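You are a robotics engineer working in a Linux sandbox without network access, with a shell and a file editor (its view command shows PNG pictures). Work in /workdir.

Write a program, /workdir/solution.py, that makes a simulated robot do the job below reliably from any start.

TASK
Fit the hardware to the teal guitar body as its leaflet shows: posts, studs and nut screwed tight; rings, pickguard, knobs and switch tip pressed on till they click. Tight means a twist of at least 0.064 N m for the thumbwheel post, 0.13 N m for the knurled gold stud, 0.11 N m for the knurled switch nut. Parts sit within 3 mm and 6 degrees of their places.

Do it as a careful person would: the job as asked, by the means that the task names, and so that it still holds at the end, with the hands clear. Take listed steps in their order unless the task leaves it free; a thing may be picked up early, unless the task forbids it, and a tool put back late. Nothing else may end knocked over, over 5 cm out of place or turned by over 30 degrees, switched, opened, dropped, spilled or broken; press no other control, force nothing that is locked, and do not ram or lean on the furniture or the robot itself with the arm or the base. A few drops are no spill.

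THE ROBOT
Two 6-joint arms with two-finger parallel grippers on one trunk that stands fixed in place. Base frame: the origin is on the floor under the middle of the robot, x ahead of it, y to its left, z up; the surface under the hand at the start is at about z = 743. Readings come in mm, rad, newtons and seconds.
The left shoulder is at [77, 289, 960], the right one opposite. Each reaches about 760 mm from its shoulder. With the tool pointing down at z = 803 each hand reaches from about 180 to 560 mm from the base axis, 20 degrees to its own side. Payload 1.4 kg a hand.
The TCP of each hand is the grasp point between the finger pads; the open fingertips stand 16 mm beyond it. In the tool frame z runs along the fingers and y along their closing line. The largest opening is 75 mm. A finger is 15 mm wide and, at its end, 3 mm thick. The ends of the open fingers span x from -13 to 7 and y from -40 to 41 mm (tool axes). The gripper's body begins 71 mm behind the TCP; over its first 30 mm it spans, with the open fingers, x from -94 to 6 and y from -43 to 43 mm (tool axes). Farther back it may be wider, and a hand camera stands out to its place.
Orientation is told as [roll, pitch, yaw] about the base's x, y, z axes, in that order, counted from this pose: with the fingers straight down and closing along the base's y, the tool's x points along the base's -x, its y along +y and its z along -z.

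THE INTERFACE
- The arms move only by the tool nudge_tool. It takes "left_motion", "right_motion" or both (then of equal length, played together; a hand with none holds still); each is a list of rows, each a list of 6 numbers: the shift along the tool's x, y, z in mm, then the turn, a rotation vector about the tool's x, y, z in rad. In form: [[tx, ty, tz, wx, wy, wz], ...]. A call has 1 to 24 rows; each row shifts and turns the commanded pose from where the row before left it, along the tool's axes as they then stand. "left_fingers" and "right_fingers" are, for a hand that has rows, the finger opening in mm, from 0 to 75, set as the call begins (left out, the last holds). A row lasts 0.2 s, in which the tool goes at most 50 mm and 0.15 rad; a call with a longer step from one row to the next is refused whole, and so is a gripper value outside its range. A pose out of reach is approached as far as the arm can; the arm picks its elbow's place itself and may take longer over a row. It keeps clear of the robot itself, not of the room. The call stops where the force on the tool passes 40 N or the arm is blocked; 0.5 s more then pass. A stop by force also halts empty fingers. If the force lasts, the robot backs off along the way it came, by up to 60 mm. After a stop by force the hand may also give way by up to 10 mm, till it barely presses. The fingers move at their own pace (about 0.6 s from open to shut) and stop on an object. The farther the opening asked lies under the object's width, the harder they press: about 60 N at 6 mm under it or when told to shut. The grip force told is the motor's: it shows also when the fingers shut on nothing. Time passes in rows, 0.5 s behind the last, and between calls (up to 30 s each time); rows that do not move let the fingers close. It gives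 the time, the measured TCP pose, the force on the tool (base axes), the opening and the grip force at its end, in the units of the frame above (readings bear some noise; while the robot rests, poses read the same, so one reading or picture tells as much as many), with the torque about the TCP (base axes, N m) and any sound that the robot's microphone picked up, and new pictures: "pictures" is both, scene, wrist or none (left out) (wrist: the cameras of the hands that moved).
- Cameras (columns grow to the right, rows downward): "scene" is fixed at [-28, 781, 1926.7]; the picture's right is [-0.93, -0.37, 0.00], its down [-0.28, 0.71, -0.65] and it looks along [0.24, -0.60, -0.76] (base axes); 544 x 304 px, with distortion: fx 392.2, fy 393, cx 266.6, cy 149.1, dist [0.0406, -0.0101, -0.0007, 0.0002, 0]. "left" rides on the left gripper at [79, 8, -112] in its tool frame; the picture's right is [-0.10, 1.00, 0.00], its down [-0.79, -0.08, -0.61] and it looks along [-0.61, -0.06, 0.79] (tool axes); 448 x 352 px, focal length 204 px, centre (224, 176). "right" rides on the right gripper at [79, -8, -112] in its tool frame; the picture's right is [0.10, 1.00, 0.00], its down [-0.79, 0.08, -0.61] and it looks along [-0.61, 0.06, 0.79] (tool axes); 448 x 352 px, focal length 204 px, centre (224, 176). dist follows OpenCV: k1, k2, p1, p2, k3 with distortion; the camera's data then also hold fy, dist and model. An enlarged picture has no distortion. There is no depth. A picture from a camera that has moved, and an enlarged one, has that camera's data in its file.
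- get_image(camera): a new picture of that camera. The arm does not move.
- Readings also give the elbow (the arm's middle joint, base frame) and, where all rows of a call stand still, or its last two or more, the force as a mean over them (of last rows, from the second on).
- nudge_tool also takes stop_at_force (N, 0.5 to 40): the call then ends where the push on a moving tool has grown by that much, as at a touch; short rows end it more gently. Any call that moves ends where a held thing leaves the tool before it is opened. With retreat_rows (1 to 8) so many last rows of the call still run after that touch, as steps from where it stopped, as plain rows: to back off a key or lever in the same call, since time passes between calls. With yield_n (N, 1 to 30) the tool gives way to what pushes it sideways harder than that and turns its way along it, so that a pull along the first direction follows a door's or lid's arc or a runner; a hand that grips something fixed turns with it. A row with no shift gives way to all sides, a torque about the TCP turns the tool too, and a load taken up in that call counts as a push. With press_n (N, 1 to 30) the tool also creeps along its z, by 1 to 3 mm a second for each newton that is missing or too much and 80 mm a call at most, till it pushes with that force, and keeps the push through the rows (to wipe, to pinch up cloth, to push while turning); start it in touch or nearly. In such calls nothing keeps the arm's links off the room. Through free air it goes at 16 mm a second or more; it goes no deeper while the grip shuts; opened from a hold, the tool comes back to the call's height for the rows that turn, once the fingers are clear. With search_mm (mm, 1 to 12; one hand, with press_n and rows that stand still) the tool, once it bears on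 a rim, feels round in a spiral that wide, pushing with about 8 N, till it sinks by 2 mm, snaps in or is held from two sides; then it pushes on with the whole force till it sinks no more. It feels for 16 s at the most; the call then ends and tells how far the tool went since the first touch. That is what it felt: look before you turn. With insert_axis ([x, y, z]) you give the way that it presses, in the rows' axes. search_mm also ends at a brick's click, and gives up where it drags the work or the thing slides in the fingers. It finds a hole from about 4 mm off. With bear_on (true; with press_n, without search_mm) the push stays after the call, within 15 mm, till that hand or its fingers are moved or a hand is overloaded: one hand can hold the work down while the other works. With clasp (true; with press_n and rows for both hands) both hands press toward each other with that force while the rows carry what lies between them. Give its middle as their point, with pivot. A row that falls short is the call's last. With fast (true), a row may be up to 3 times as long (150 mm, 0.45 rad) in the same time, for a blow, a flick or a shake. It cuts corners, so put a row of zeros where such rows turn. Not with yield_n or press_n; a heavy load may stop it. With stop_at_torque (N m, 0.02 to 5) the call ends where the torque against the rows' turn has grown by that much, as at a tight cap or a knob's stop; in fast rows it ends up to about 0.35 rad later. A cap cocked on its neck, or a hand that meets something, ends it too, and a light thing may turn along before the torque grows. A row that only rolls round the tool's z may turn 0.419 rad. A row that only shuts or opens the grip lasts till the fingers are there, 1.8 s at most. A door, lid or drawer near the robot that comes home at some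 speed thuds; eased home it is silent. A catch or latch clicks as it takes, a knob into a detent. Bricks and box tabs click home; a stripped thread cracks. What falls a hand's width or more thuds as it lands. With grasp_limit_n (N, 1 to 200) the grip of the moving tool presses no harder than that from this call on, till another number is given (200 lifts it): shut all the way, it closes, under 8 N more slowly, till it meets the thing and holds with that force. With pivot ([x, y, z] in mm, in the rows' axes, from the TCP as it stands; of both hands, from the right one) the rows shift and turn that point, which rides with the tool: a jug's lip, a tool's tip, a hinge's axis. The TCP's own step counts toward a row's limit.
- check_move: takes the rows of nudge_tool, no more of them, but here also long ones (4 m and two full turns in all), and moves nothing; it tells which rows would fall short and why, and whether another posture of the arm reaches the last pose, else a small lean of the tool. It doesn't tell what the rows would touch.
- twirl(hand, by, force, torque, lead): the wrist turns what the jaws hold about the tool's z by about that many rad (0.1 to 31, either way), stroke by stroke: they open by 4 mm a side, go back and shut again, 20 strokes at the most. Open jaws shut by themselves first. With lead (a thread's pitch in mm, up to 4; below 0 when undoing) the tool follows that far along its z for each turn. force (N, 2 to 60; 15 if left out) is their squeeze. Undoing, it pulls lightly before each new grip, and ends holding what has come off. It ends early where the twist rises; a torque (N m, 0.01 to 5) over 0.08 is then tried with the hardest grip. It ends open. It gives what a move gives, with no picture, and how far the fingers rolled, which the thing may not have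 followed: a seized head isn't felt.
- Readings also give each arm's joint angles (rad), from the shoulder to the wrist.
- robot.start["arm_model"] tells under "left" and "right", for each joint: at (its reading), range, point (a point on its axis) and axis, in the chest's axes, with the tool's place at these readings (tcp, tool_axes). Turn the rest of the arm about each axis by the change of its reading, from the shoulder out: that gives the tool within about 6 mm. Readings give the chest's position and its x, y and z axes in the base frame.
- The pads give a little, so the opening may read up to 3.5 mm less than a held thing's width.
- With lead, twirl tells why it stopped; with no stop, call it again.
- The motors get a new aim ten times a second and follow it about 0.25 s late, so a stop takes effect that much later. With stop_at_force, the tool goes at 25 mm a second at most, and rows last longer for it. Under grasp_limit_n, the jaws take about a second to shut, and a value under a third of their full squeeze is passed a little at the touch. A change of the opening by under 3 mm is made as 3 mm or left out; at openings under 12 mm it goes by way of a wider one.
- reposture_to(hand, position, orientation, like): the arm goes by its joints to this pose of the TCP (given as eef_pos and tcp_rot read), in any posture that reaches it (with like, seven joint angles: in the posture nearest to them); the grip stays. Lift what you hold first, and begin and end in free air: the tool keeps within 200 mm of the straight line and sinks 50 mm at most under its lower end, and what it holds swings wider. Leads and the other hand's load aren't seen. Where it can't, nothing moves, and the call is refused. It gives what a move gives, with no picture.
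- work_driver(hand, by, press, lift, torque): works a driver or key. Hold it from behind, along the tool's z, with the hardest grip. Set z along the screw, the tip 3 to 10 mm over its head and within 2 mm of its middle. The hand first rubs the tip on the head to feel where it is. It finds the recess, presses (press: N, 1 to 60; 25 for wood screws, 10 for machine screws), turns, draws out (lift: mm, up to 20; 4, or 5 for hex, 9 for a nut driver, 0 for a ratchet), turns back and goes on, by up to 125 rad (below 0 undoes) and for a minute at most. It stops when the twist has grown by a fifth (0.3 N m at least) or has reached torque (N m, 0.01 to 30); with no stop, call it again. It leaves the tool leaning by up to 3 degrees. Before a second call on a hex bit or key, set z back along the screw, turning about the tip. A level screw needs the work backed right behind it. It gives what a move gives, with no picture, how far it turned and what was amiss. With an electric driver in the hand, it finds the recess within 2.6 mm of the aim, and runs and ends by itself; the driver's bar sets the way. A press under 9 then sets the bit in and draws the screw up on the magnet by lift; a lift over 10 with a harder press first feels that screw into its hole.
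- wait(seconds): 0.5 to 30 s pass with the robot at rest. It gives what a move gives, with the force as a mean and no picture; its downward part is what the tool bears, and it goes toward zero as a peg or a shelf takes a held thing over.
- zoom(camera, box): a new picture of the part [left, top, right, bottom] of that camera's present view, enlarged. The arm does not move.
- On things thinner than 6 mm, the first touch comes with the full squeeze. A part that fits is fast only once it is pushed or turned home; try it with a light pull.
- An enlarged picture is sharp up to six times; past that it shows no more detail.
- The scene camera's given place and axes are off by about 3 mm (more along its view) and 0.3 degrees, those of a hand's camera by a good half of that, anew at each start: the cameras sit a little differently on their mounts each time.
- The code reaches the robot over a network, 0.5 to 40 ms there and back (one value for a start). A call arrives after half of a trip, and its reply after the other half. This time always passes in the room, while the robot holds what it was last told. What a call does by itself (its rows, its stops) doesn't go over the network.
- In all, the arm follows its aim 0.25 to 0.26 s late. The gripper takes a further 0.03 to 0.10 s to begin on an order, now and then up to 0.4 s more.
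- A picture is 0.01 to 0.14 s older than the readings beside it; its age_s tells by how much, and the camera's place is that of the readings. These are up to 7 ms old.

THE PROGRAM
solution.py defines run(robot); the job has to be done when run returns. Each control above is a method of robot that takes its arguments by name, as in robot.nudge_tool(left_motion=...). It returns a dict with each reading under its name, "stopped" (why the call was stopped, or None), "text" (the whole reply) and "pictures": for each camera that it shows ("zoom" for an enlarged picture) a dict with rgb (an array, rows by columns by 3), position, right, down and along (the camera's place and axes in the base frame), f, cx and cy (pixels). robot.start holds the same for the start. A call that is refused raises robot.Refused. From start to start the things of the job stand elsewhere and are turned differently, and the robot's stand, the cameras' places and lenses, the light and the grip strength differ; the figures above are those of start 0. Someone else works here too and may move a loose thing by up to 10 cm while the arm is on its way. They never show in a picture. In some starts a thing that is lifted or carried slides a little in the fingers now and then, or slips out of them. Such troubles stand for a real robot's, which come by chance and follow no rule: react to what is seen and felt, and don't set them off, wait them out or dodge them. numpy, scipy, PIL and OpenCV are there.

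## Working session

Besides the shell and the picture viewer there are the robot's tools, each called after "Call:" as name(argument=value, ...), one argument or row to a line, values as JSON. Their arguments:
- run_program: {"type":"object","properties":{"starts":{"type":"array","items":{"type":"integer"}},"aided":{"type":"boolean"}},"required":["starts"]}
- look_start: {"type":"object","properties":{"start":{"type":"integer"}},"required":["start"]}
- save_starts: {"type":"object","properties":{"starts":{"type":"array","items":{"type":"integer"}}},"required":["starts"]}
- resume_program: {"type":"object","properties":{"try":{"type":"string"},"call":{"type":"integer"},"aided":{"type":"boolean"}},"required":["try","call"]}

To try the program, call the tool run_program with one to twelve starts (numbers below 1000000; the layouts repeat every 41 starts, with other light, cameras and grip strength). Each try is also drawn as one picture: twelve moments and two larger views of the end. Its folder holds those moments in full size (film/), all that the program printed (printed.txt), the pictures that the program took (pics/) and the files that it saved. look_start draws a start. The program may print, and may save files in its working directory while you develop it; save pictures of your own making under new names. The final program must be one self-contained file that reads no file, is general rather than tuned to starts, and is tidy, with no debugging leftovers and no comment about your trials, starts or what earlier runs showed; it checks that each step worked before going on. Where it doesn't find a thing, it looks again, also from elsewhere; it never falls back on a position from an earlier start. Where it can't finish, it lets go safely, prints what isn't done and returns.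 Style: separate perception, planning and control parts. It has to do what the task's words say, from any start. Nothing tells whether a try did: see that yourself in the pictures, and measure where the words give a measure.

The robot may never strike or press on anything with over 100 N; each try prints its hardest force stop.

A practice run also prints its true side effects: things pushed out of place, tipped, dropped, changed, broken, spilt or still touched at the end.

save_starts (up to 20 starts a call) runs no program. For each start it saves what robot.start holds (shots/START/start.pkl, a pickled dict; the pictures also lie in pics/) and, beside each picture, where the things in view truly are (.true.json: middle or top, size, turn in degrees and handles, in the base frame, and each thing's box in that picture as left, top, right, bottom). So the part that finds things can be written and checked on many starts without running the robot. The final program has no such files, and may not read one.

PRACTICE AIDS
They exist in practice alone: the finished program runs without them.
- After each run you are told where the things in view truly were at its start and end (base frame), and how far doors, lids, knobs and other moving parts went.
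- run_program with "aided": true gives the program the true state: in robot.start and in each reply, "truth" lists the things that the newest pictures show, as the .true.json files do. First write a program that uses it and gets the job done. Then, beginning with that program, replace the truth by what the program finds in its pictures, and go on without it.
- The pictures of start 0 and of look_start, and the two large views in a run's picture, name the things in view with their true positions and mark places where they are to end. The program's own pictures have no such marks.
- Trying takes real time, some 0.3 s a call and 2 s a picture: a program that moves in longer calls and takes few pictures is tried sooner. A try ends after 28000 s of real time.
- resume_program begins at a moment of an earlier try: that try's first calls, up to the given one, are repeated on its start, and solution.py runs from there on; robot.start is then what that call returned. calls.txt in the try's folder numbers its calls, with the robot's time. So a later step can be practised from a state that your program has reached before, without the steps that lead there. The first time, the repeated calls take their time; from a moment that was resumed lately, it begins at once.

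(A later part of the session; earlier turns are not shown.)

Call:
run_program(
  starts=[5,12,13,20,21,22,23,24,25,26,27,28],
  aided=true,
)

```text
start 5: the program ran to its end; ended at 2125 s after 1600 calls; force stops 0; side effects: none; picture: runs/037_start5/film.png
truly, at the start (base frame, mm): cream humbucker middle [264.0, -410.0, 751.0], turned -88.0 degrees; silver humbucker middle [229.0, -262.0, 751.0], turned -99.0 degrees; black humbucker middle [232.0, -336.0, 751.0], turned -101.0 degrees; saddle bridge middle [534.0, 341.0, 746.0], turned 4.0 degrees; gold tailpiece middle [661.0, 331.0, 747.0], turned 17.0 degrees; round switch plate middle [623.0, -274.0, 741.0], turned -34.0 degrees; thumbwheel post middle [468.0, 333.0, 755.0], turned -131.0 degrees; thumbwheel post middle [265.0, 500.0, 755.0], turned 126.0 degrees; knurled gold stud middle [423.0, 355.0, 753.0], turned 34.0 degrees; knurled gold stud middle [301.0, 445.0, 753.0], turned -105.0 degrees; pickup ring middle [335.0, -260.0, 744.0], turned -91.0 degrees; pickup ring middle [361.0, -350.0, 744.0], turned -179.0 degrees; pickup ring middle [395.0, -461.0, 744.0], turned -77.0 degrees; cream pickguard middle [486.0, -315.0, 755.0], turned -90.0 degrees; amber volume knob middle [211.0, 309.0, 748.0], turned 98.0 degrees; amber volume knob middle [213.0, 454.0, 748.0], turned -161.0 degrees
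truly, at the end (base frame, mm): cream humbucker middle [264.0, -410.0, 751.0], turned -88.0 degrees; silver humbucker middle [229.0, -262.0, 751.0], turned -99.0 degrees; black humbucker middle [232.0, -336.0, 751.0], turned -101.0 degrees; saddle bridge middle [371.0, 76.0, 800.0], turned -90.0 degrees; gold tailpiece middle [369.0, 124.0, 792.0], turned 89.0 degrees; round switch plate middle [623.0, -274.0, 741.0], turned -34.0 degrees; thumbwheel post middle [407.0, 76.0, 791.0], turned -63.0 degrees; thumbwheel post middle [333.0, 76.0, 791.0], turned -139.0 degrees; knurled gold stud middle [329.0, 124.0, 788.0], turned 42.0 degrees; knurled gold stud middle [411.0, 124.0, 788.0], turned 125.0 degrees; pickup ring middle [335.0, -260.0, 744.0], turned -91.0 degrees; pickup ring middle [361.0, -350.0, 744.0], turned -179.0 degrees; pickup ring middle [395.0, -461.0, 744.0], turned -77.0 degrees; cream pickguard middle [486.0, -315.0, 755.0], turned -90.0 degrees; amber volume knob middle [272.0, 48.0, 796.0], turned 143.0 degrees; amber volume knob middle [244.0, 94.0, 796.0], turned -156.0 degrees
Trying again: the amber knob is not where it was.
Trying again: test drop.
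Trying again: test drop.
Trying again: test drop.
Trying again: the thumbwheel post is not where it was.
Trying again: test drop.
Trying again: a pose is out of the left arm's reach.
Trying again: test drop.
Trying again: test drop.
Trying again: test drop.
Trying again: the fingers missed the gold stud.
Trying again: test drop.

start 12: the program ran to its end; ended at 1467 s after 1081 calls; force stops 0; side effects: none; picture: runs/037_start12/film.png
truly, at the start (base frame, mm): cream humbucker middle [285.0, -481.0, 751.0], turned 161.0 degrees; silver humbucker middle [286.0, -317.0, 751.0], turned -61.0 degrees; black humbucker middle [317.0, -405.0, 751.0], turned -95.0 degrees; saddle bridge middle [542.0, 286.0, 746.0], turned 171.0 degrees; gold tailpiece middle [665.0, 275.0, 747.0], turned 36.0 degrees; round switch plate middle [440.0, -450.0, 748.0], turned 68.0 degrees; thumbwheel post middle [361.0, 299.0, 755.0], turned -134.0 degrees; thumbwheel post middle [510.0, 204.0, 755.0], turned -23.0 degrees; knurled gold stud middle [487.0, 412.0, 753.0], turned 13.0 degrees; knurled gold stud middle [421.0, 392.0, 753.0], turned -165.0 degrees; pickup ring middle [405.0, -325.0, 744.0], turned -93.0 degrees; pickup ring middle [425.0, -396.0, 744.0], turned -90.0 degrees; pickup ring middle [418.0, -497.0, 744.0], turned 168.0 degrees; cream pickguard middle [545.0, -359.0, 755.0], turned -90.0 degrees; amber volume knob middle [647.0, 381.0, 748.0], turned 153.0 degrees; amber volume knob middle [354.0, 382.0, 748.0], turned 13.0 degrees
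truly, at the end (base frame, mm): cream humbucker middle [285.0, -481.0, 751.0], turned 161.0 degrees; silver humbucker middle [286.0, -317.0, 751.0], turned -61.0 degrees; black humbucker middle [317.0, -405.0, 751.0], turned -95.0 degrees; saddle bridge middle [542.0, 286.0, 746.0], turned 171.0 degrees; gold tailpiece middle [419.0, 75.0, 792.0], turned 91.0 degrees; round switch plate middle [440.0, -450.0, 748.0], turned 68.0 degrees; thumbwheel post middle [510.0, 204.0, 755.0], turned -23.0 degrees; knurled gold stud middle [461.0, 75.0, 788.0], turned -11.0 degrees; knurled gold stud middle [379.0, 75.0, 788.0], turned -173.0 degrees; pickup ring middle [405.0, -325.0, 744.0], turned -93.0 degrees; pickup ring middle [425.0, -396.0, 744.0], turned -90.0 degrees; pickup ring middle [418.0, -497.0, 744.0], turned 168.0 degrees; cream pickguard middle [545.0, -359.0, 755.0], turned -90.0 degrees; amber volume knob middle [294.0, 44.0, 796.0], turned -102.0 degrees; amber volume knob middle [322.0, -2.0, 796.0], turned -17.0 degrees; black tone knob middle [340.0, 50.0, 796.0], turned 0.0 degrees
Trying again: test drop.
Trying again: test drop.
Trying again: test drop.
Trying again: the gold stud is not where it was.
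Trying again: test drop.
Trying again: test drop.
Trying again: test drop.
Trying again: test drop.

start 13: the program ran to its end; ended at 952 s after 725 calls; force stops 0; side effects: none; picture: runs/037_start13/film.png
truly, at the start (base frame, mm): cream humbucker middle [684.0, -343.0, 751.0], turned -154.0 degrees; silver humbucker middle [272.0, -403.0, 751.0], turned -123.0 degrees; black humbucker middle [230.0, -523.0, 751.0], turned 151.0 degrees; saddle bridge middle [478.0, 215.0, 746.0], turned -37.0 degrees; gold tailpiece middle [585.0, 198.0, 747.0], turned 95.0 degrees; round switch plate middle [540.0, -382.0, 741.0], turned -53.0 degrees; thumbwheel post middle [381.0, 392.0, 755.0], turned 88.0 degrees; thumbwheel post middle [558.0, 304.0, 755.0], turned -63.0 degrees; knurled gold stud middle [484.0, 366.0, 753.0], turned 39.0 degrees; pickup ring middle [381.0, -372.0, 744.0], turned -102.0 degrees; pickup ring middle [375.0, -446.0, 744.0], turned -90.0 degrees; pickup ring middle [415.0, -537.0, 744.0], turned 38.0 degrees; cream pickguard middle [485.0, -415.0, 755.0], turned -91.0 degrees; amber volume knob middle [490.0, 302.0, 748.0], turned -67.0 degrees; amber volume knob middle [259.0, 395.0, 748.0], turned 119.0 degrees; black tone knob middle [564.0, 245.0, 748.0], turned -18.0 degrees
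truly, at the end (base frame, mm): cream humbucker middle [684.0, -343.0, 751.0], turned -154.0 degrees; silver humbucker middle [272.0, -403.0, 751.0], turned -123.0 degrees; black humbucker middle [230.0, -523.0, 751.0], turned 151.0 degrees; saddle bridge middle [478.0, 215.0, 746.0], turned -37.0 degrees; gold tailpiece middle [371.0, 25.0, 792.0], turned -90.0 degrees; round switch plate middle [540.0, -382.0, 741.0], turned -53.0 degrees; thumbwheel post middle [381.0, 392.0, 755.0], turned 88.0 degrees; thumbwheel post middle [558.0, 304.0, 755.0], turned -63.0 degrees; knurled gold stud middle [329.0, 24.0, 788.0], turned 50.0 degrees; knurled gold stud middle [182.0, 193.0, 753.0], turned -18.0 degrees; pickup ring middle [381.0, -372.0, 744.0], turned -102.0 degrees; pickup ring middle [375.0, -446.0, 744.0], turned -90.0 degrees; pickup ring middle [415.0, -537.0, 744.0], turned 38.0 degrees; cream pickguard middle [485.0, -415.0, 755.0], turned -91.0 degrees; amber volume knob middle [490.0, 302.0, 748.0], turned -67.0 degrees; amber volume knob middle [259.0, 395.0, 748.0], turned 119.0 degrees
Trying again: the gold stud is not where it was.
Trying again: the left arm: left hand out of reach, approached as far as the arm can.
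Trying again: the left arm: left hand out of reach, approached as far as the arm can.
Trying again: the left arm: left hand out of reach, approached as far as the arm can.
Trying again: the left arm: left hand out of reach, approached as far as the arm can.
Trying again: the left arm: left hand out of reach, approached as far as the arm can.
Trying again: the left arm: left hand out of reach, approached as far as the arm can.
Trying again: the gold stud is not where it was.
Trying again: the left arm: left hand out of reach, approached as far as the arm can.
Trying again: the left arm: left hand out of reach, approached as far as the arm can.
Trying again: the left arm: left hand out of reach, approached as far as the arm can.
Trying again: the left arm: left hand out of reach, approached as far as the arm can.
Trying again: the left arm: left hand out of reach, approached as far as the arm can.

start 20: the program ran to its end; ended at 2160 s after 1925 calls; force stops 0; side effects: none; picture: runs/037_start20/film.png
truly, at the start (base frame, mm): cream humbucker middle [376.0, -530.0, 751.0], turned 52.0 degrees; silver humbucker middle [294.0, -500.0, 751.0], turned 7.0 degrees; black humbucker middle [368.0, -439.0, 751.0], turned -38.0 degrees; saddle bridge middle [577.0, 210.0, 746.0], turned 154.0 degrees; gold tailpiece middle [678.0, 178.0, 747.0], turned -83.0 degrees; round switch plate middle [517.0, -345.0, 741.0], turned 7.0 degrees; thumbwheel post middle [435.0, 317.0, 755.0], turned -162.0 degrees; thumbwheel post middle [559.0, 280.0, 755.0], turned 46.0 degrees; knurled gold stud middle [620.0, 292.0, 753.0], turned -89.0 degrees; knurled gold stud middle [316.0, 250.0, 753.0], turned -20.0 degrees; pickup ring middle [694.0,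 -486.0, 744.0], turned -135.0 degrees; pickup ring middle [492.0, -415.0, 744.0], turned -87.0 degrees; pickup ring middle [499.0, -515.0, 744.0], turned -148.0 degrees; cream pickguard middle [584.0, -415.0, 755.0], turned -95.0 degrees; amber volume knob middle [458.0, 427.0, 748.0], turned 120.0 degrees; amber volume knob middle [366.0, 327.0, 748.0], turned -139.0 degrees
truly, at the end (base frame, mm): cream humbucker middle [472.0, -184.0, 784.0], turned 92.0 degrees; silver humbucker middle [470.0, -128.0, 784.0], turned 92.0 degrees; black humbucker middle [469.0, -72.0, 784.0], turned -88.0 degrees; saddle bridge middle [466.0, -25.0, 800.0], turned 92.0 degrees; gold tailpiece middle [464.0, 22.0, 792.0], turned -88.0 degrees; round switch plate middle [558.0, -241.0, 786.0], turned 71.0 degrees; thumbwheel post middle [430.0, -27.0, 791.0], turned 154.0 degrees; thumbwheel post middle [504.0, -25.0, 791.0], turned 78.0 degrees; knurled gold stud middle [506.0, 24.0, 788.0], turned -133.0 degrees; knurled gold stud middle [424.0, 20.0, 788.0], turned -21.0 degrees; pickup ring middle [473.0, -184.0, 789.0], turned -88.0 degrees; pickup ring middle [468.0, -72.0, 789.0], turned -88.0 degrees; pickup ring middle [471.0, -128.0, 789.0], turned -88.0 degrees; cream pickguard middle [400.0, -161.0, 793.0], turned -88.0 degrees; amber volume knob middle [340.0, -13.0, 796.0], turned -147.0 degrees; amber volume knob middle [370.0, -58.0, 796.0], turned -32.0 degrees

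start 21: the program ran to its end; ended at 2193 s after 1902 calls; force stops 0; side effects: none; picture: runs/037_start21/film.png
truly, at the start (base frame, mm): cream humbucker middle [210.0, -596.0, 751.0], turned 12.0 degrees; silver humbucker middle [224.0, -476.0, 751.0], turned 8.0 degrees; black humbucker middle [592.0, -509.0, 751.0], turned 6.0 degrees; saddle bridge middle [478.0, 147.0, 746.0], turned -22.0 degrees; gold tailpiece middle [570.0, 145.0, 747.0], turned -81.0 degrees; round switch plate middle [283.0, -486.0, 741.0], turned -8.0 degrees; thumbwheel post middle [489.0, 265.0, 755.0], turned -14.0 degrees; knurled gold stud middle [279.0, 83.0, 753.0], turned 175.0 degrees; knurled gold stud middle [631.0, 226.0, 753.0], turned -10.0 degrees; pickup ring middle [378.0, -475.0, 744.0], turned -95.0 degrees; pickup ring middle [354.0, -565.0, 744.0], turned -105.0 degrees; pickup ring middle [389.0, -652.0, 744.0], turned -104.0 degrees; cream pickguard middle [492.0, -538.0, 755.0], turned -89.0 degrees; amber volume knob middle [268.0, 177.0, 748.0], turned 99.0 degrees; amber volume knob middle [317.0, 268.0, 748.0], turned 110.0 degrees; black tone knob middle [385.0, 288.0, 748.0], turned 41.0 degrees
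truly, at the end (base frame, mm): cream humbucker middle [370.0, -282.0, 784.0], turned 90.0 degrees; silver humbucker middle [369.0, -226.0, 784.0], turned 90.0 degrees; black humbucker middle [369.0, -170.0, 784.0], turned -90.0 degrees; saddle bridge middle [369.0, -123.0, 800.0], turned 90.0 degrees; gold tailpiece middle [369.0, -76.0, 792.0], turned -90.0 degrees; round switch plate middle [453.0, -342.0, 786.0], turned 100.0 degrees; thumbwheel post middle [407.0, -124.0, 791.0], turned -144.0 degrees; thumbwheel post middle [333.0, -124.0, 791.0], turned 90.0 degrees; knurled gold stud middle [329.0, -76.0, 788.0], turned -171.0 degrees; knurled gold stud middle [411.0, -76.0, 788.0], turned -51.0 degrees; pickup ring middle [370.0, -170.0, 789.0], turned -90.0 degrees; pickup ring middle [370.0, -226.0, 789.0], turned -90.0 degrees; pickup ring middle [370.0, -282.0, 789.0], turned -90.0 degrees; cream pickguard middle [298.0, -256.0, 793.0], turned -90.0 degrees; amber volume knob middle [272.0, -152.0, 796.0], turned -140.0 degrees; amber volume knob middle [244.0, -106.0, 796.0], turned 154.0 degrees
Trying again: the right arm: stopped in row 6 (right hand): the held thing left the tool; the commanded pose is now the measured one.

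start 22: the program ran to its end; ended at 2900 s after 3072 calls; force stops 0; side effects: eg switch nut is still touched; picture: runs/037_start22/film.png
truly, at the start (base frame, mm): cream humbucker middle [333.0, -475.0, 751.0], turned -180.0 degrees; silver humbucker middle [429.0, -410.0, 751.0], turned -1.0 degrees; black humbucker middle [340.0, -390.0, 751.0], turned -98.0 degrees; saddle bridge middle [500.0, 256.0, 746.0], turned -6.0 degrees; gold tailpiece middle [745.0, 243.0, 747.0], turned -66.0 degrees; round switch plate middle [542.0, -400.0, 758.0], turned 5.0 degrees; thumbwheel post middle [282.0, 232.0, 755.0], turned -103.0 degrees; thumbwheel post middle [356.0, 455.0, 755.0], turned 89.0 degrees; knurled gold stud middle [593.0, 331.0, 753.0], turned 39.0 degrees; knurled gold stud middle [406.0, 352.0, 753.0], turned 11.0 degrees; pickup ring middle [444.0, -323.0, 744.0], turned -88.0 degrees; pickup ring middle [288.0, -311.0, 744.0], turned -86.0 degrees; pickup ring middle [708.0, -470.0, 744.0], turned 179.0 degrees; cream pickguard middle [543.0, -364.0, 755.0], turned -96.0 degrees; amber volume knob middle [613.0, 151.0, 748.0], turned -165.0 degrees; amber volume knob middle [373.0, 256.0, 748.0], turned -123.0 degrees
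truly, at the end (base frame, mm): cream humbucker middle [420.0, -132.0, 784.0], turned 90.0 degrees; silver humbucker middle [420.0, -76.0, 784.0], turned -90.0 degrees; black humbucker middle [420.0, -19.0, 784.0], turned -90.0 degrees; saddle bridge middle [420.0, 27.0, 800.0], turned 90.0 degrees; gold tailpiece middle [419.0, 75.0, 792.0], turned -90.0 degrees; round switch plate middle [351.0, -141.0, 796.0], turned 11.0 degrees; thumbwheel post middle [457.0, 26.0, 791.0], turned 149.0 degrees; thumbwheel post middle [383.0, 26.0, 791.0], turned -169.0 degrees; knurled gold stud middle [461.0, 74.0, 788.0], turned 14.0 degrees; knurled gold stud middle [379.0, 74.0, 788.0], turned 4.0 degrees; pickup ring middle [420.0, -20.0, 789.0], turned -90.0 degrees; pickup ring middle [420.0, -76.0, 789.0], turned -90.0 degrees; pickup ring middle [420.0, -132.0, 789.0], turned -90.0 degrees; cream pickguard middle [348.0, -106.0, 793.0], turned -90.0 degrees; amber volume knob middle [294.0, 44.0, 796.0], turned 88.0 degrees; amber volume knob middle [322.0, -2.0, 796.0], turned 132.0 degrees
Trying again: the tailpiece cannot be put there as it is held.
Trying again: a switch plate is nowhere to be seen.
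Trying again: the switch plate is not where it was.
Trying again: a switch plate is nowhere to be seen.
Trying again: a switch plate is nowhere to be seen.
Trying again: a switch plate is nowhere to be seen.
Trying again: a switch plate is nowhere to be seen.
Trying again: a switch plate is nowhere to be seen.
Trying again: a switch plate is nowhere to be seen.
Trying again: a switch plate is nowhere to be seen.
Trying again: a switch plate is nowhere to be seen.

start 23: the program ran to its end; ended at 2953 s after 3096 calls; force stops 0; side effects: none; picture: runs/037_start23/film.png
truly, at the start (base frame, mm): cream humbucker middle [248.0, -607.0, 751.0], turned -3.0 degrees; silver humbucker middle [337.0, -519.0, 751.0], turned 62.0 degrees; black humbucker middle [354.0, -613.0, 751.0], turned -167.0 degrees; saddle bridge middle [517.0, 59.0, 746.0], turned 156.0 degrees; gold tailpiece middle [660.0, 74.0, 747.0], turned -51.0 degrees; round switch plate middle [526.0, -534.0, 758.0], turned -40.0 degrees; thumbwheel post middle [295.0, 83.0, 755.0], turned -81.0 degrees; thumbwheel post middle [343.0, 43.0, 755.0], turned 52.0 degrees; knurled gold stud middle [291.0, 184.0, 753.0], turned 136.0 degrees; knurled gold stud middle [341.0, 201.0, 753.0], turned -172.0 degrees; pickup ring middle [634.0, -653.0, 744.0], turned -3.0 degrees; pickup ring middle [439.0, -574.0, 744.0], turned 21.0 degrees; pickup ring middle [336.0, -708.0, 744.0], turned -70.0 degrees; cream pickguard middle [536.0, -565.0, 755.0], turned -90.0 degrees; amber volume knob middle [578.0, 45.0, 748.0], turned -98.0 degrees; amber volume knob middle [363.0, 109.0, 748.0], turned 74.0 degrees
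truly, at the end (base frame, mm): cream humbucker middle [421.0, -332.0, 784.0], turned 90.0 degrees; silver humbucker middle [420.0, -276.0, 784.0], turned 90.0 degrees; black humbucker middle [420.0, -220.0, 784.0], turned -90.0 degrees; saddle bridge middle [421.0, -174.0, 800.0], turned -90.0 degrees; gold tailpiece middle [419.0, -126.0, 792.0], turned 89.0 degrees; round switch plate middle [337.0, -276.0, 797.0], turned -39.0 degrees; thumbwheel post middle [383.0, -174.0, 791.0], turned -116.0 degrees; thumbwheel post middle [457.0, -174.0, 791.0], turned -146.0 degrees; knurled gold stud middle [379.0, -126.0, 788.0], turned -179.0 degrees; knurled gold stud middle [461.0, -126.0, 788.0], turned 92.0 degrees; pickup ring middle [420.0, -276.0, 789.0], turned 90.0 degrees; pickup ring middle [420.0, -220.0, 789.0], turned 90.0 degrees; pickup ring middle [420.0, -332.0, 789.0], turned -90.0 degrees; cream pickguard middle [348.0, -306.0, 793.0], turned -90.0 degrees; amber volume knob middle [294.0, -156.0, 796.0], turned -130.0 degrees; amber volume knob middle [322.0, -202.0, 796.0], turned -151.0 degrees
Trying again: the switch plate is not where it was.
Trying again: the switch plate is not where it was.
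Trying again: a switch plate is nowhere to be seen.
Trying again: a switch plate is nowhere to be seen.
Trying again: a switch plate is nowhere to be seen.
Trying again: a switch plate is nowhere to be seen.
Trying again: a switch plate is nowhere to be seen.
Trying again: a switch plate is nowhere to be seen.
Trying again: the switch plate is not where it was.

start 24: the program ran to its end; ended at 2107 s after 1923 calls; force stops 0; side effects: none; picture: runs/037_start24/film.png
truly, at the start (base frame, mm): cream humbucker middle [214.0, -673.0, 751.0], turned -114.0 degrees; silver humbucker middle [273.0, -522.0, 751.0], turned -102.0 degrees; black humbucker middle [262.0, -586.0, 751.0], turned -82.0 degrees; saddle bridge middle [585.0, 106.0, 746.0], turned -91.0 degrees; gold tailpiece middle [510.0, 212.0, 747.0], turned -6.0 degrees; round switch plate middle [373.0, -514.0, 749.0], turned -7.0 degrees; thumbwheel post middle [501.0, 23.0, 755.0], turned 54.0 degrees; thumbwheel post middle [299.0, 246.0, 755.0], turned 3.0 degrees; knurled gold stud middle [224.0, 29.0, 753.0], turned 113.0 degrees; knurled gold stud middle [273.0, 145.0, 753.0], turned -153.0 degrees; pickup ring middle [634.0, -515.0, 744.0], turned -152.0 degrees; pickup ring middle [376.0, -556.0, 744.0], turned 174.0 degrees; pickup ring middle [348.0, -660.0, 744.0], turned 105.0 degrees; cream pickguard middle [486.0, -560.0, 755.0], turned -91.0 degrees; amber volume knob middle [320.0, 96.0, 748.0], turned 139.0 degrees; amber volume knob middle [490.0, 119.0, 748.0], turned 6.0 degrees
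truly, at the end (base frame, mm): cream humbucker middle [370.0, -331.0, 784.0], turned -90.0 degrees; silver humbucker middle [370.0, -276.0, 784.0], turned -90.0 degrees; black humbucker middle [369.0, -220.0, 784.0], turned -90.0 degrees; saddle bridge middle [371.0, -174.0, 800.0], turned 90.0 degrees; gold tailpiece middle [370.0, -126.0, 792.0], turned 88.0 degrees; round switch plate middle [454.0, -391.0, 786.0], turned -9.0 degrees; thumbwheel post middle [407.0, -174.0, 791.0], turned 21.0 degrees; thumbwheel post middle [333.0, -174.0, 791.0], turned -45.0 degrees; knurled gold stud middle [329.0, -126.0, 788.0], turned 84.0 degrees; knurled gold stud middle [411.0, -126.0, 788.0], turned -153.0 degrees; pickup ring middle [370.0, -220.0, 789.0], turned -90.0 degrees; pickup ring middle [370.0, -332.0, 789.0], turned -90.0 degrees; pickup ring middle [370.0, -276.0, 789.0], turned 90.0 degrees; cream pickguard middle [298.0, -306.0, 793.0], turned -90.0 degrees; amber volume knob middle [272.0, -202.0, 796.0], turned 107.0 degrees; amber volume knob middle [244.0, -156.0, 796.0], turned -26.0 degrees
Trying again: the pickup ring is not where it was.
Trying again: the switch tip does not go in.

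start 25: the program ran to its end; ended at 2202 s after 2063 calls; force stops 0; side effects: none; picture: runs/037_start25/film.png
truly, at the start (base frame, mm): cream humbucker middle [348.0, -526.0, 751.0], turned -127.0 degrees; silver humbucker middle [373.0, -372.0, 751.0], turned -124.0 degrees; black humbucker middle [347.0, -448.0, 751.0], turned -86.0 degrees; saddle bridge middle [583.0, 257.0, 746.0], turned -67.0 degrees; gold tailpiece middle [592.0, 376.0, 747.0], turned -142.0 degrees; round switch plate middle [686.0, -407.0, 741.0], turned 37.0 degrees; thumbwheel post middle [703.0, 242.0, 755.0], turned 170.0 degrees; thumbwheel post middle [381.0, 188.0, 755.0], turned -177.0 degrees; knurled gold stud middle [480.0, 411.0, 753.0], turned 87.0 degrees; knurled gold stud middle [314.0, 409.0, 753.0], turned 176.0 degrees; pickup ring middle [485.0, -369.0, 744.0], turned -87.0 degrees; pickup ring middle [474.0, -490.0, 744.0], turned -96.0 degrees; pickup ring middle [688.0, -296.0, 744.0], turned -28.0 degrees; cream pickguard middle [581.0, -409.0, 755.0], turned -83.0 degrees; amber volume knob middle [431.0, 265.0, 748.0], turned -33.0 degrees; amber volume knob middle [381.0, 357.0, 748.0], turned -169.0 degrees
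truly, at the end (base frame, mm): cream humbucker middle [470.0, -182.0, 784.0], turned -90.0 degrees; silver humbucker middle [470.0, -126.0, 784.0], turned -90.0 degrees; black humbucker middle [470.0, -70.0, 784.0], turned -90.0 degrees; saddle bridge middle [470.0, -24.0, 800.0], turned -90.0 degrees; gold tailpiece middle [469.0, 24.0, 792.0], turned -91.0 degrees; round switch plate middle [553.0, -242.0, 786.0], turned 90.0 degrees; thumbwheel post middle [433.0, -24.0, 791.0], turned 94.0 degrees; thumbwheel post middle [507.0, -24.0, 791.0], turned -177.0 degrees; knurled gold stud middle [429.0, 24.0, 788.0], turned 95.0 degrees; knurled gold stud middle [511.0, 24.0, 788.0], turned 179.0 degrees; pickup ring middle [470.0, -70.0, 789.0], turned -90.0 degrees; pickup ring middle [470.0, -182.0, 789.0], turned -90.0 degrees; pickup ring middle [470.0, -126.0, 789.0], turned 90.0 degrees; cream pickguard middle [398.0, -156.0, 793.0], turned -90.0 degrees; amber volume knob middle [372.0, -52.0, 796.0], turned 86.0 degrees; amber volume knob middle [344.0, -6.0, 796.0], turned 99.0 degrees
Trying again: the tailpiece is not where it was.
Trying again: the gold stud does not get tight.
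Trying again: the right arm: stopped in row 7 (right hand): the held thing left the tool; the commanded pose is now the measured one.

start 26: the program ran to its end; ended at 1956 s after 1737 calls; force stops 0; side effects: none; picture: runs/037_start26/film.png
truly, at the start (base frame, mm): cream humbucker middle [601.0, -405.0, 751.0], turned -67.0 degrees; silver humbucker middle [221.0, -553.0, 751.0], turned -150.0 degrees; black humbucker middle [227.0, -467.0, 751.0], turned 65.0 degrees; saddle bridge middle [572.0, 372.0, 746.0], turned -32.0 degrees; gold tailpiece middle [547.0, 194.0, 747.0], turned -13.0 degrees; round switch plate middle [449.0, -455.0, 746.0], turned -60.0 degrees; thumbwheel post middle [321.0, 320.0, 755.0], turned 108.0 degrees; thumbwheel post middle [240.0, 316.0, 755.0], turned -76.0 degrees; knurled gold stud middle [346.0, 254.0, 753.0], turned 59.0 degrees; knurled gold stud middle [463.0, 227.0, 753.0], turned 42.0 degrees; pickup ring middle [706.0, -400.0, 744.0], turned 93.0 degrees; pickup ring middle [387.0, -429.0, 744.0], turned -156.0 degrees; pickup ring middle [275.0, -373.0, 744.0], turned -107.0 degrees; cream pickguard middle [486.0, -415.0, 755.0], turned -90.0 degrees; amber volume knob middle [493.0, 323.0, 748.0], turned 101.0 degrees; amber volume knob middle [337.0, 422.0, 748.0], turned -60.0 degrees
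truly, at the end (base frame, mm): cream humbucker middle [370.0, -181.0, 784.0], turned -90.0 degrees; silver humbucker middle [369.0, -126.0, 784.0], turned -90.0 degrees; black humbucker middle [370.0, -69.0, 784.0], turned 90.0 degrees; saddle bridge middle [371.0, -24.0, 800.0], turned -90.0 degrees; gold tailpiece middle [369.0, 25.0, 792.0], turned -91.0 degrees; round switch plate middle [454.0, -241.0, 786.0], turned 62.0 degrees; thumbwheel post middle [407.0, -24.0, 791.0], turned -147.0 degrees; thumbwheel post middle [333.0, -24.0, 791.0], turned 163.0 degrees; knurled gold stud middle [329.0, 24.0, 788.0], turned 69.0 degrees; knurled gold stud middle [411.0, 24.0, 788.0], turned 68.0 degrees; pickup ring middle [370.0, -182.0, 789.0], turned 90.0 degrees; pickup ring middle [370.0, -126.0, 789.0], turned -90.0 degrees; pickup ring middle [370.0, -70.0, 789.0], turned -90.0 degrees; cream pickguard middle [298.0, -156.0, 793.0], turned -90.0 degrees; amber volume knob middle [272.0, -52.0, 796.0], turned 132.0 degrees; amber volume knob middle [244.0, -6.0, 796.0], turned 15.0 degrees
Trying again: the right arm: stopped in row 4 (right hand): the held thing left the tool; the commanded pose is now the measured one.

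start 27: the program ran to its end; ended at 2281 s after 1967 calls; force stops 0; side effects: none; picture: runs/037_start27/film.png
truly, at the start (base frame, mm): cream humbucker middle [260.0, -436.0, 751.0], turned -180.0 degrees; silver humbucker middle [310.0, -585.0, 751.0], turned 157.0 degrees; black humbucker middle [423.0, -608.0, 751.0], turned -53.0 degrees; saddle bridge middle [251.0, 276.0, 746.0], turned 1.0 degrees; gold tailpiece middle [565.0, 181.0, 747.0], turned -3.0 degrees; round switch plate middle [473.0, -515.0, 746.0], turned -109.0 degrees; thumbwheel post middle [609.0, 285.0, 755.0], turned 4.0 degrees; knurled gold stud middle [521.0, 177.0, 753.0], turned -96.0 degrees; knurled gold stud middle [377.0, 274.0, 753.0], turned 130.0 degrees; pickup ring middle [420.0, -422.0, 744.0], turned -87.0 degrees; pickup ring middle [416.0, -500.0, 744.0], turned -107.0 degrees; pickup ring middle [646.0, -366.0, 744.0], turned 150.0 degrees; cream pickguard middle [537.0, -465.0, 755.0], turned -89.0 degrees; amber volume knob middle [437.0, 406.0, 748.0], turned 31.0 degrees; amber volume knob middle [658.0, 235.0, 748.0], turned 1.0 degrees; black tone knob middle [373.0, 341.0, 748.0], turned 176.0 degrees
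truly, at the end (base frame, mm): cream humbucker middle [420.0, -232.0, 784.0], turned -90.0 degrees; silver humbucker middle [419.0, -176.0, 784.0], turned 90.0 degrees; black humbucker middle [419.0, -119.0, 784.0], turned -90.0 degrees; saddle bridge middle [419.0, -73.0, 800.0], turned -90.0 degrees; gold tailpiece middle [419.0, -26.0, 792.0], turned 89.0 degrees; round switch plate middle [503.0, -291.0, 786.0], turned -90.0 degrees; thumbwheel post middle [383.0, -74.0, 791.0], turned -75.0 degrees; thumbwheel post middle [457.0, -74.0, 791.0], turned 153.0 degrees; knurled gold stud middle [379.0, -26.0, 788.0], turned 5.0 degrees; knurled gold stud middle [461.0, -26.0, 788.0], turned 114.0 degrees; pickup ring middle [420.0, -120.0, 789.0], turned -90.0 degrees; pickup ring middle [420.0, -232.0, 789.0], turned -90.0 degrees; pickup ring middle [420.0, -176.0, 789.0], turned -90.0 degrees; cream pickguard middle [348.0, -206.0, 793.0], turned -90.0 degrees; amber volume knob middle [294.0, -56.0, 796.0], turned 105.0 degrees; amber volume knob middle [322.0, -102.0, 796.0], turned -47.0 degrees
Trying again: the fingers do not get round the tailpiece.
Trying again: the gold stud does not get tight.

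start 28: the program ran to its end; ended at 2226 s after 1882 calls; force stops 0; side effects: none; picture: runs/037_start28/film.png
truly, at the start (base frame, mm): cream humbucker middle [273.0, -424.0, 751.0], turned -19.0 degrees; silver humbucker middle [244.0, -340.0, 751.0], turned -91.0 degrees; black humbucker middle [398.0, -461.0, 751.0], turned -91.0 degrees; saddle bridge middle [554.0, 397.0, 746.0], turned -11.0 degrees; gold tailpiece middle [477.0, 241.0, 747.0], turned 3.0 degrees; round switch plate middle [571.0, -268.0, 749.0], turned 177.0 degrees; thumbwheel post middle [264.0, 261.0, 755.0], turned -64.0 degrees; thumbwheel post middle [438.0, 348.0, 748.0], turned 89.0 degrees; knurled gold stud middle [509.0, 344.0, 753.0], turned -144.0 degrees; knurled gold stud middle [701.0, 251.0, 753.0], turned -5.0 degrees; pickup ring middle [386.0, -322.0, 744.0], turned -94.0 degrees; pickup ring middle [390.0, -394.0, 744.0], turned -82.0 degrees; pickup ring middle [588.0, -300.0, 744.0], turned -134.0 degrees; cream pickguard middle [486.0, -365.0, 755.0], turned -90.0 degrees; amber volume knob middle [637.0, 281.0, 748.0], turned 71.0 degrees; amber volume knob middle [264.0, 431.0, 748.0], turned 128.0 degrees
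truly, at the end (base frame, mm): cream humbucker middle [370.0, -132.0, 784.0], turned -90.0 degrees; silver humbucker middle [369.0, -76.0, 784.0], turned -90.0 degrees; black humbucker middle [369.0, -20.0, 784.0], turned -90.0 degrees; saddle bridge middle [369.0, 27.0, 800.0], turned 90.0 degrees; gold tailpiece middle [368.0, 74.0, 792.0], turned -91.0 degrees; round switch plate middle [453.0, -192.0, 786.0], turned 137.0 degrees; thumbwheel post middle [407.0, 26.0, 791.0], turned 59.0 degrees; thumbwheel post middle [333.0, 26.0, 791.0], turned -17.0 degrees; knurled gold stud middle [328.0, 74.0, 788.0], turned 153.0 degrees; knurled gold stud middle [410.0, 74.0, 788.0], turned -11.0 degrees; pickup ring middle [370.0, -20.0, 789.0], turned -90.0 degrees; pickup ring middle [370.0, -76.0, 789.0], turned -90.0 degrees; pickup ring middle [370.0, -132.0, 789.0], turned -90.0 degrees; cream pickguard middle [298.0, -106.0, 793.0], turned -90.0 degrees; amber volume knob middle [243.0, 44.0, 796.0], turned -108.0 degrees; amber volume knob middle [272.0, -2.0, 796.0], turned -141.0 degrees
Trying again: the black knob is not where it was.
Trying again: the left arm: left hand out of reach, approached as far as the arm can.
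Trying again: the left arm: left hand out of reach, approached as far as the arm can.
Trying again: the switch tip does not go in.
```

```bash
cd /workdir; ls; wc -l src/*; cat dev/head.txt; cat solution.py | tail -20; cat dev/steps.py
```

```text
dev
mont.py
pics
runs
shots
solution.py
src
src_bak1
src_bak_ctx5
src_bak_ctx6
src_bak_ctx7
src_bak_ctx8
src_bak_ctx9
start0
v
    22 src/00_head.py
   253 src/10_geometry.py
    67 src/15_kinematics.py
   242 src/20_models.py
   249 src/30_fitting.py
    84 src/35_colours.py
   165 src/37_parts.py
   246 src/40_bench.py
    90 src/45_closeup.py
   429 src/50_planning.py
   235 src/60_arm.py
   146 src/70_survey.py
   332 src/80_skills.py
   240 src/90_job.py
  2800 total
import sys; sys.path.insert(0,'/workdir/dev')
from spy import *
import traceback
def run(robot):
    robot=Spy(robot)
    try: work(robot)
    except Exception: say("".join(l for l in traceback.format_exc().splitlines(1) if not l.startswith("    ")))
    finally: robot.done()
import sys; sys.path.insert(0,'/workdir/dev')
from spy import *
import traceback
def run(robot):
    robot=Spy(robot)
    try: work(robot)
    except Exception: say("".join(l for l in traceback.format_exc().splitlines(1) if not l.startswith("    ")))
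    finally: robot.done()
from steps import *
def work(robot):
    CAP[:]=3200,62
    F=begin(robot)
    if ST==13: steps(F,[2,3,4]);say('BED');F.bed_tailpiece()
    elif ST==12: with_drops(F,None);steps(F,[2,3,4,13,14,15,16])
    elif ST==5: with_drops(F,None,100);steps(F,[15,16,0,1,2,3,4,5])
    else: steps(F,range(20))
    F.stand_clear()
from spy import *
def steps(F,I):
    for i in I:
        kind,seat=STEPS[i];say('=====',i,kind.name)
        try: F.do_step(kind,seat)
        except Trouble as e: say('FAILED',e)
        except SystemError: raise
        except Exception:
            import traceback;say('CRASH',''.join(l for l in traceback.format_exc().splitlines(1) if not l.startswith('    ')));F.free_hands()
        checkpoint(F,'done %d'%i)
def begin(robot):
    F=Fitter(robot);F.surveyor.calibrate();F.surveyor.look_over();checkpoint(F,'surveyed');say('missing',[p.kind.name for p in F.bench.missing]);return F
ST=int(os.getcwd().split('start')[-1]) if 'start' in os.getcwd() else None
def twist_test(F,i,n=16):
    kind,seat=STEPS[i];part=next(p for p in F.bench.parts if p.seat is not None and np.allclose(p.seat,seat))
    sw=best_sweep(F.robot.arms,F.bench,part,seat);arm=sw.arm;h=Hand(F.robot,arm,part);W=np.diag([0.6, 0.6, 0.8, 20, 20, 15])
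    F.robot.travel(arm,sw.pose(sw.first,30),sw.opening+10)
    for rise,loose in ((15,4),(1,1),(0,1)):
        h.look(seat,loose);arm.glide(sw.pose(sw.first,rise),6,opening=sw.opening);arm.settle(sw.pose(sw.first,rise),PAD,W,5)
    arm.play([arm.aim],0)
    def tr():
        arm.picture();return min(truth(kind.name.split()[-1]),key=lambda t:length(np.array(t[0])-part.middle))
    say('TW0',tr(),arm.moment,arm.force)
    for yaw in sw.yaw-np.arange(1,n)*0.025:
        h.stroke(sw,yaw,yaw,rest=0,free=False)
        say('TW',(arm.aim-arm.motors)*1e3,np.degrees(sw.yaw),int(arm.moment[2]*1000),arm.force,tr(),arm.sounds)
    arm.grip=inverse(arm.tool)@part.pose;h.let_go();say('TWend',tr())
def with_drops(F,kinds,seed=0):
    """practice only: open the fingers once in the carry of each part"""
    rng=np.random.default_rng(ST+seed);done=set();old=Hand.bring
    def bring(s,seat):
        if s.part in done or not (kinds is None or s.kind in kinds): return old(s,seat)
        done.add(s.part);arm=s.arm;f=arm.follow
        def follow(path,*a,**k):
            del arm.follow
            n=int(len(path)*rng.uniform(.2,.9));f(path[:n+1],rest=0);say('DROP',s.kind.name,origin(arm.tool@arm.grip))
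            arm.play([arm.aim],arm.width+6);arm.play([arm.aim],0);raise Stopped('test drop')
        arm.follow=follow
        return old(s,seat)
    Hand.bring=bring
```

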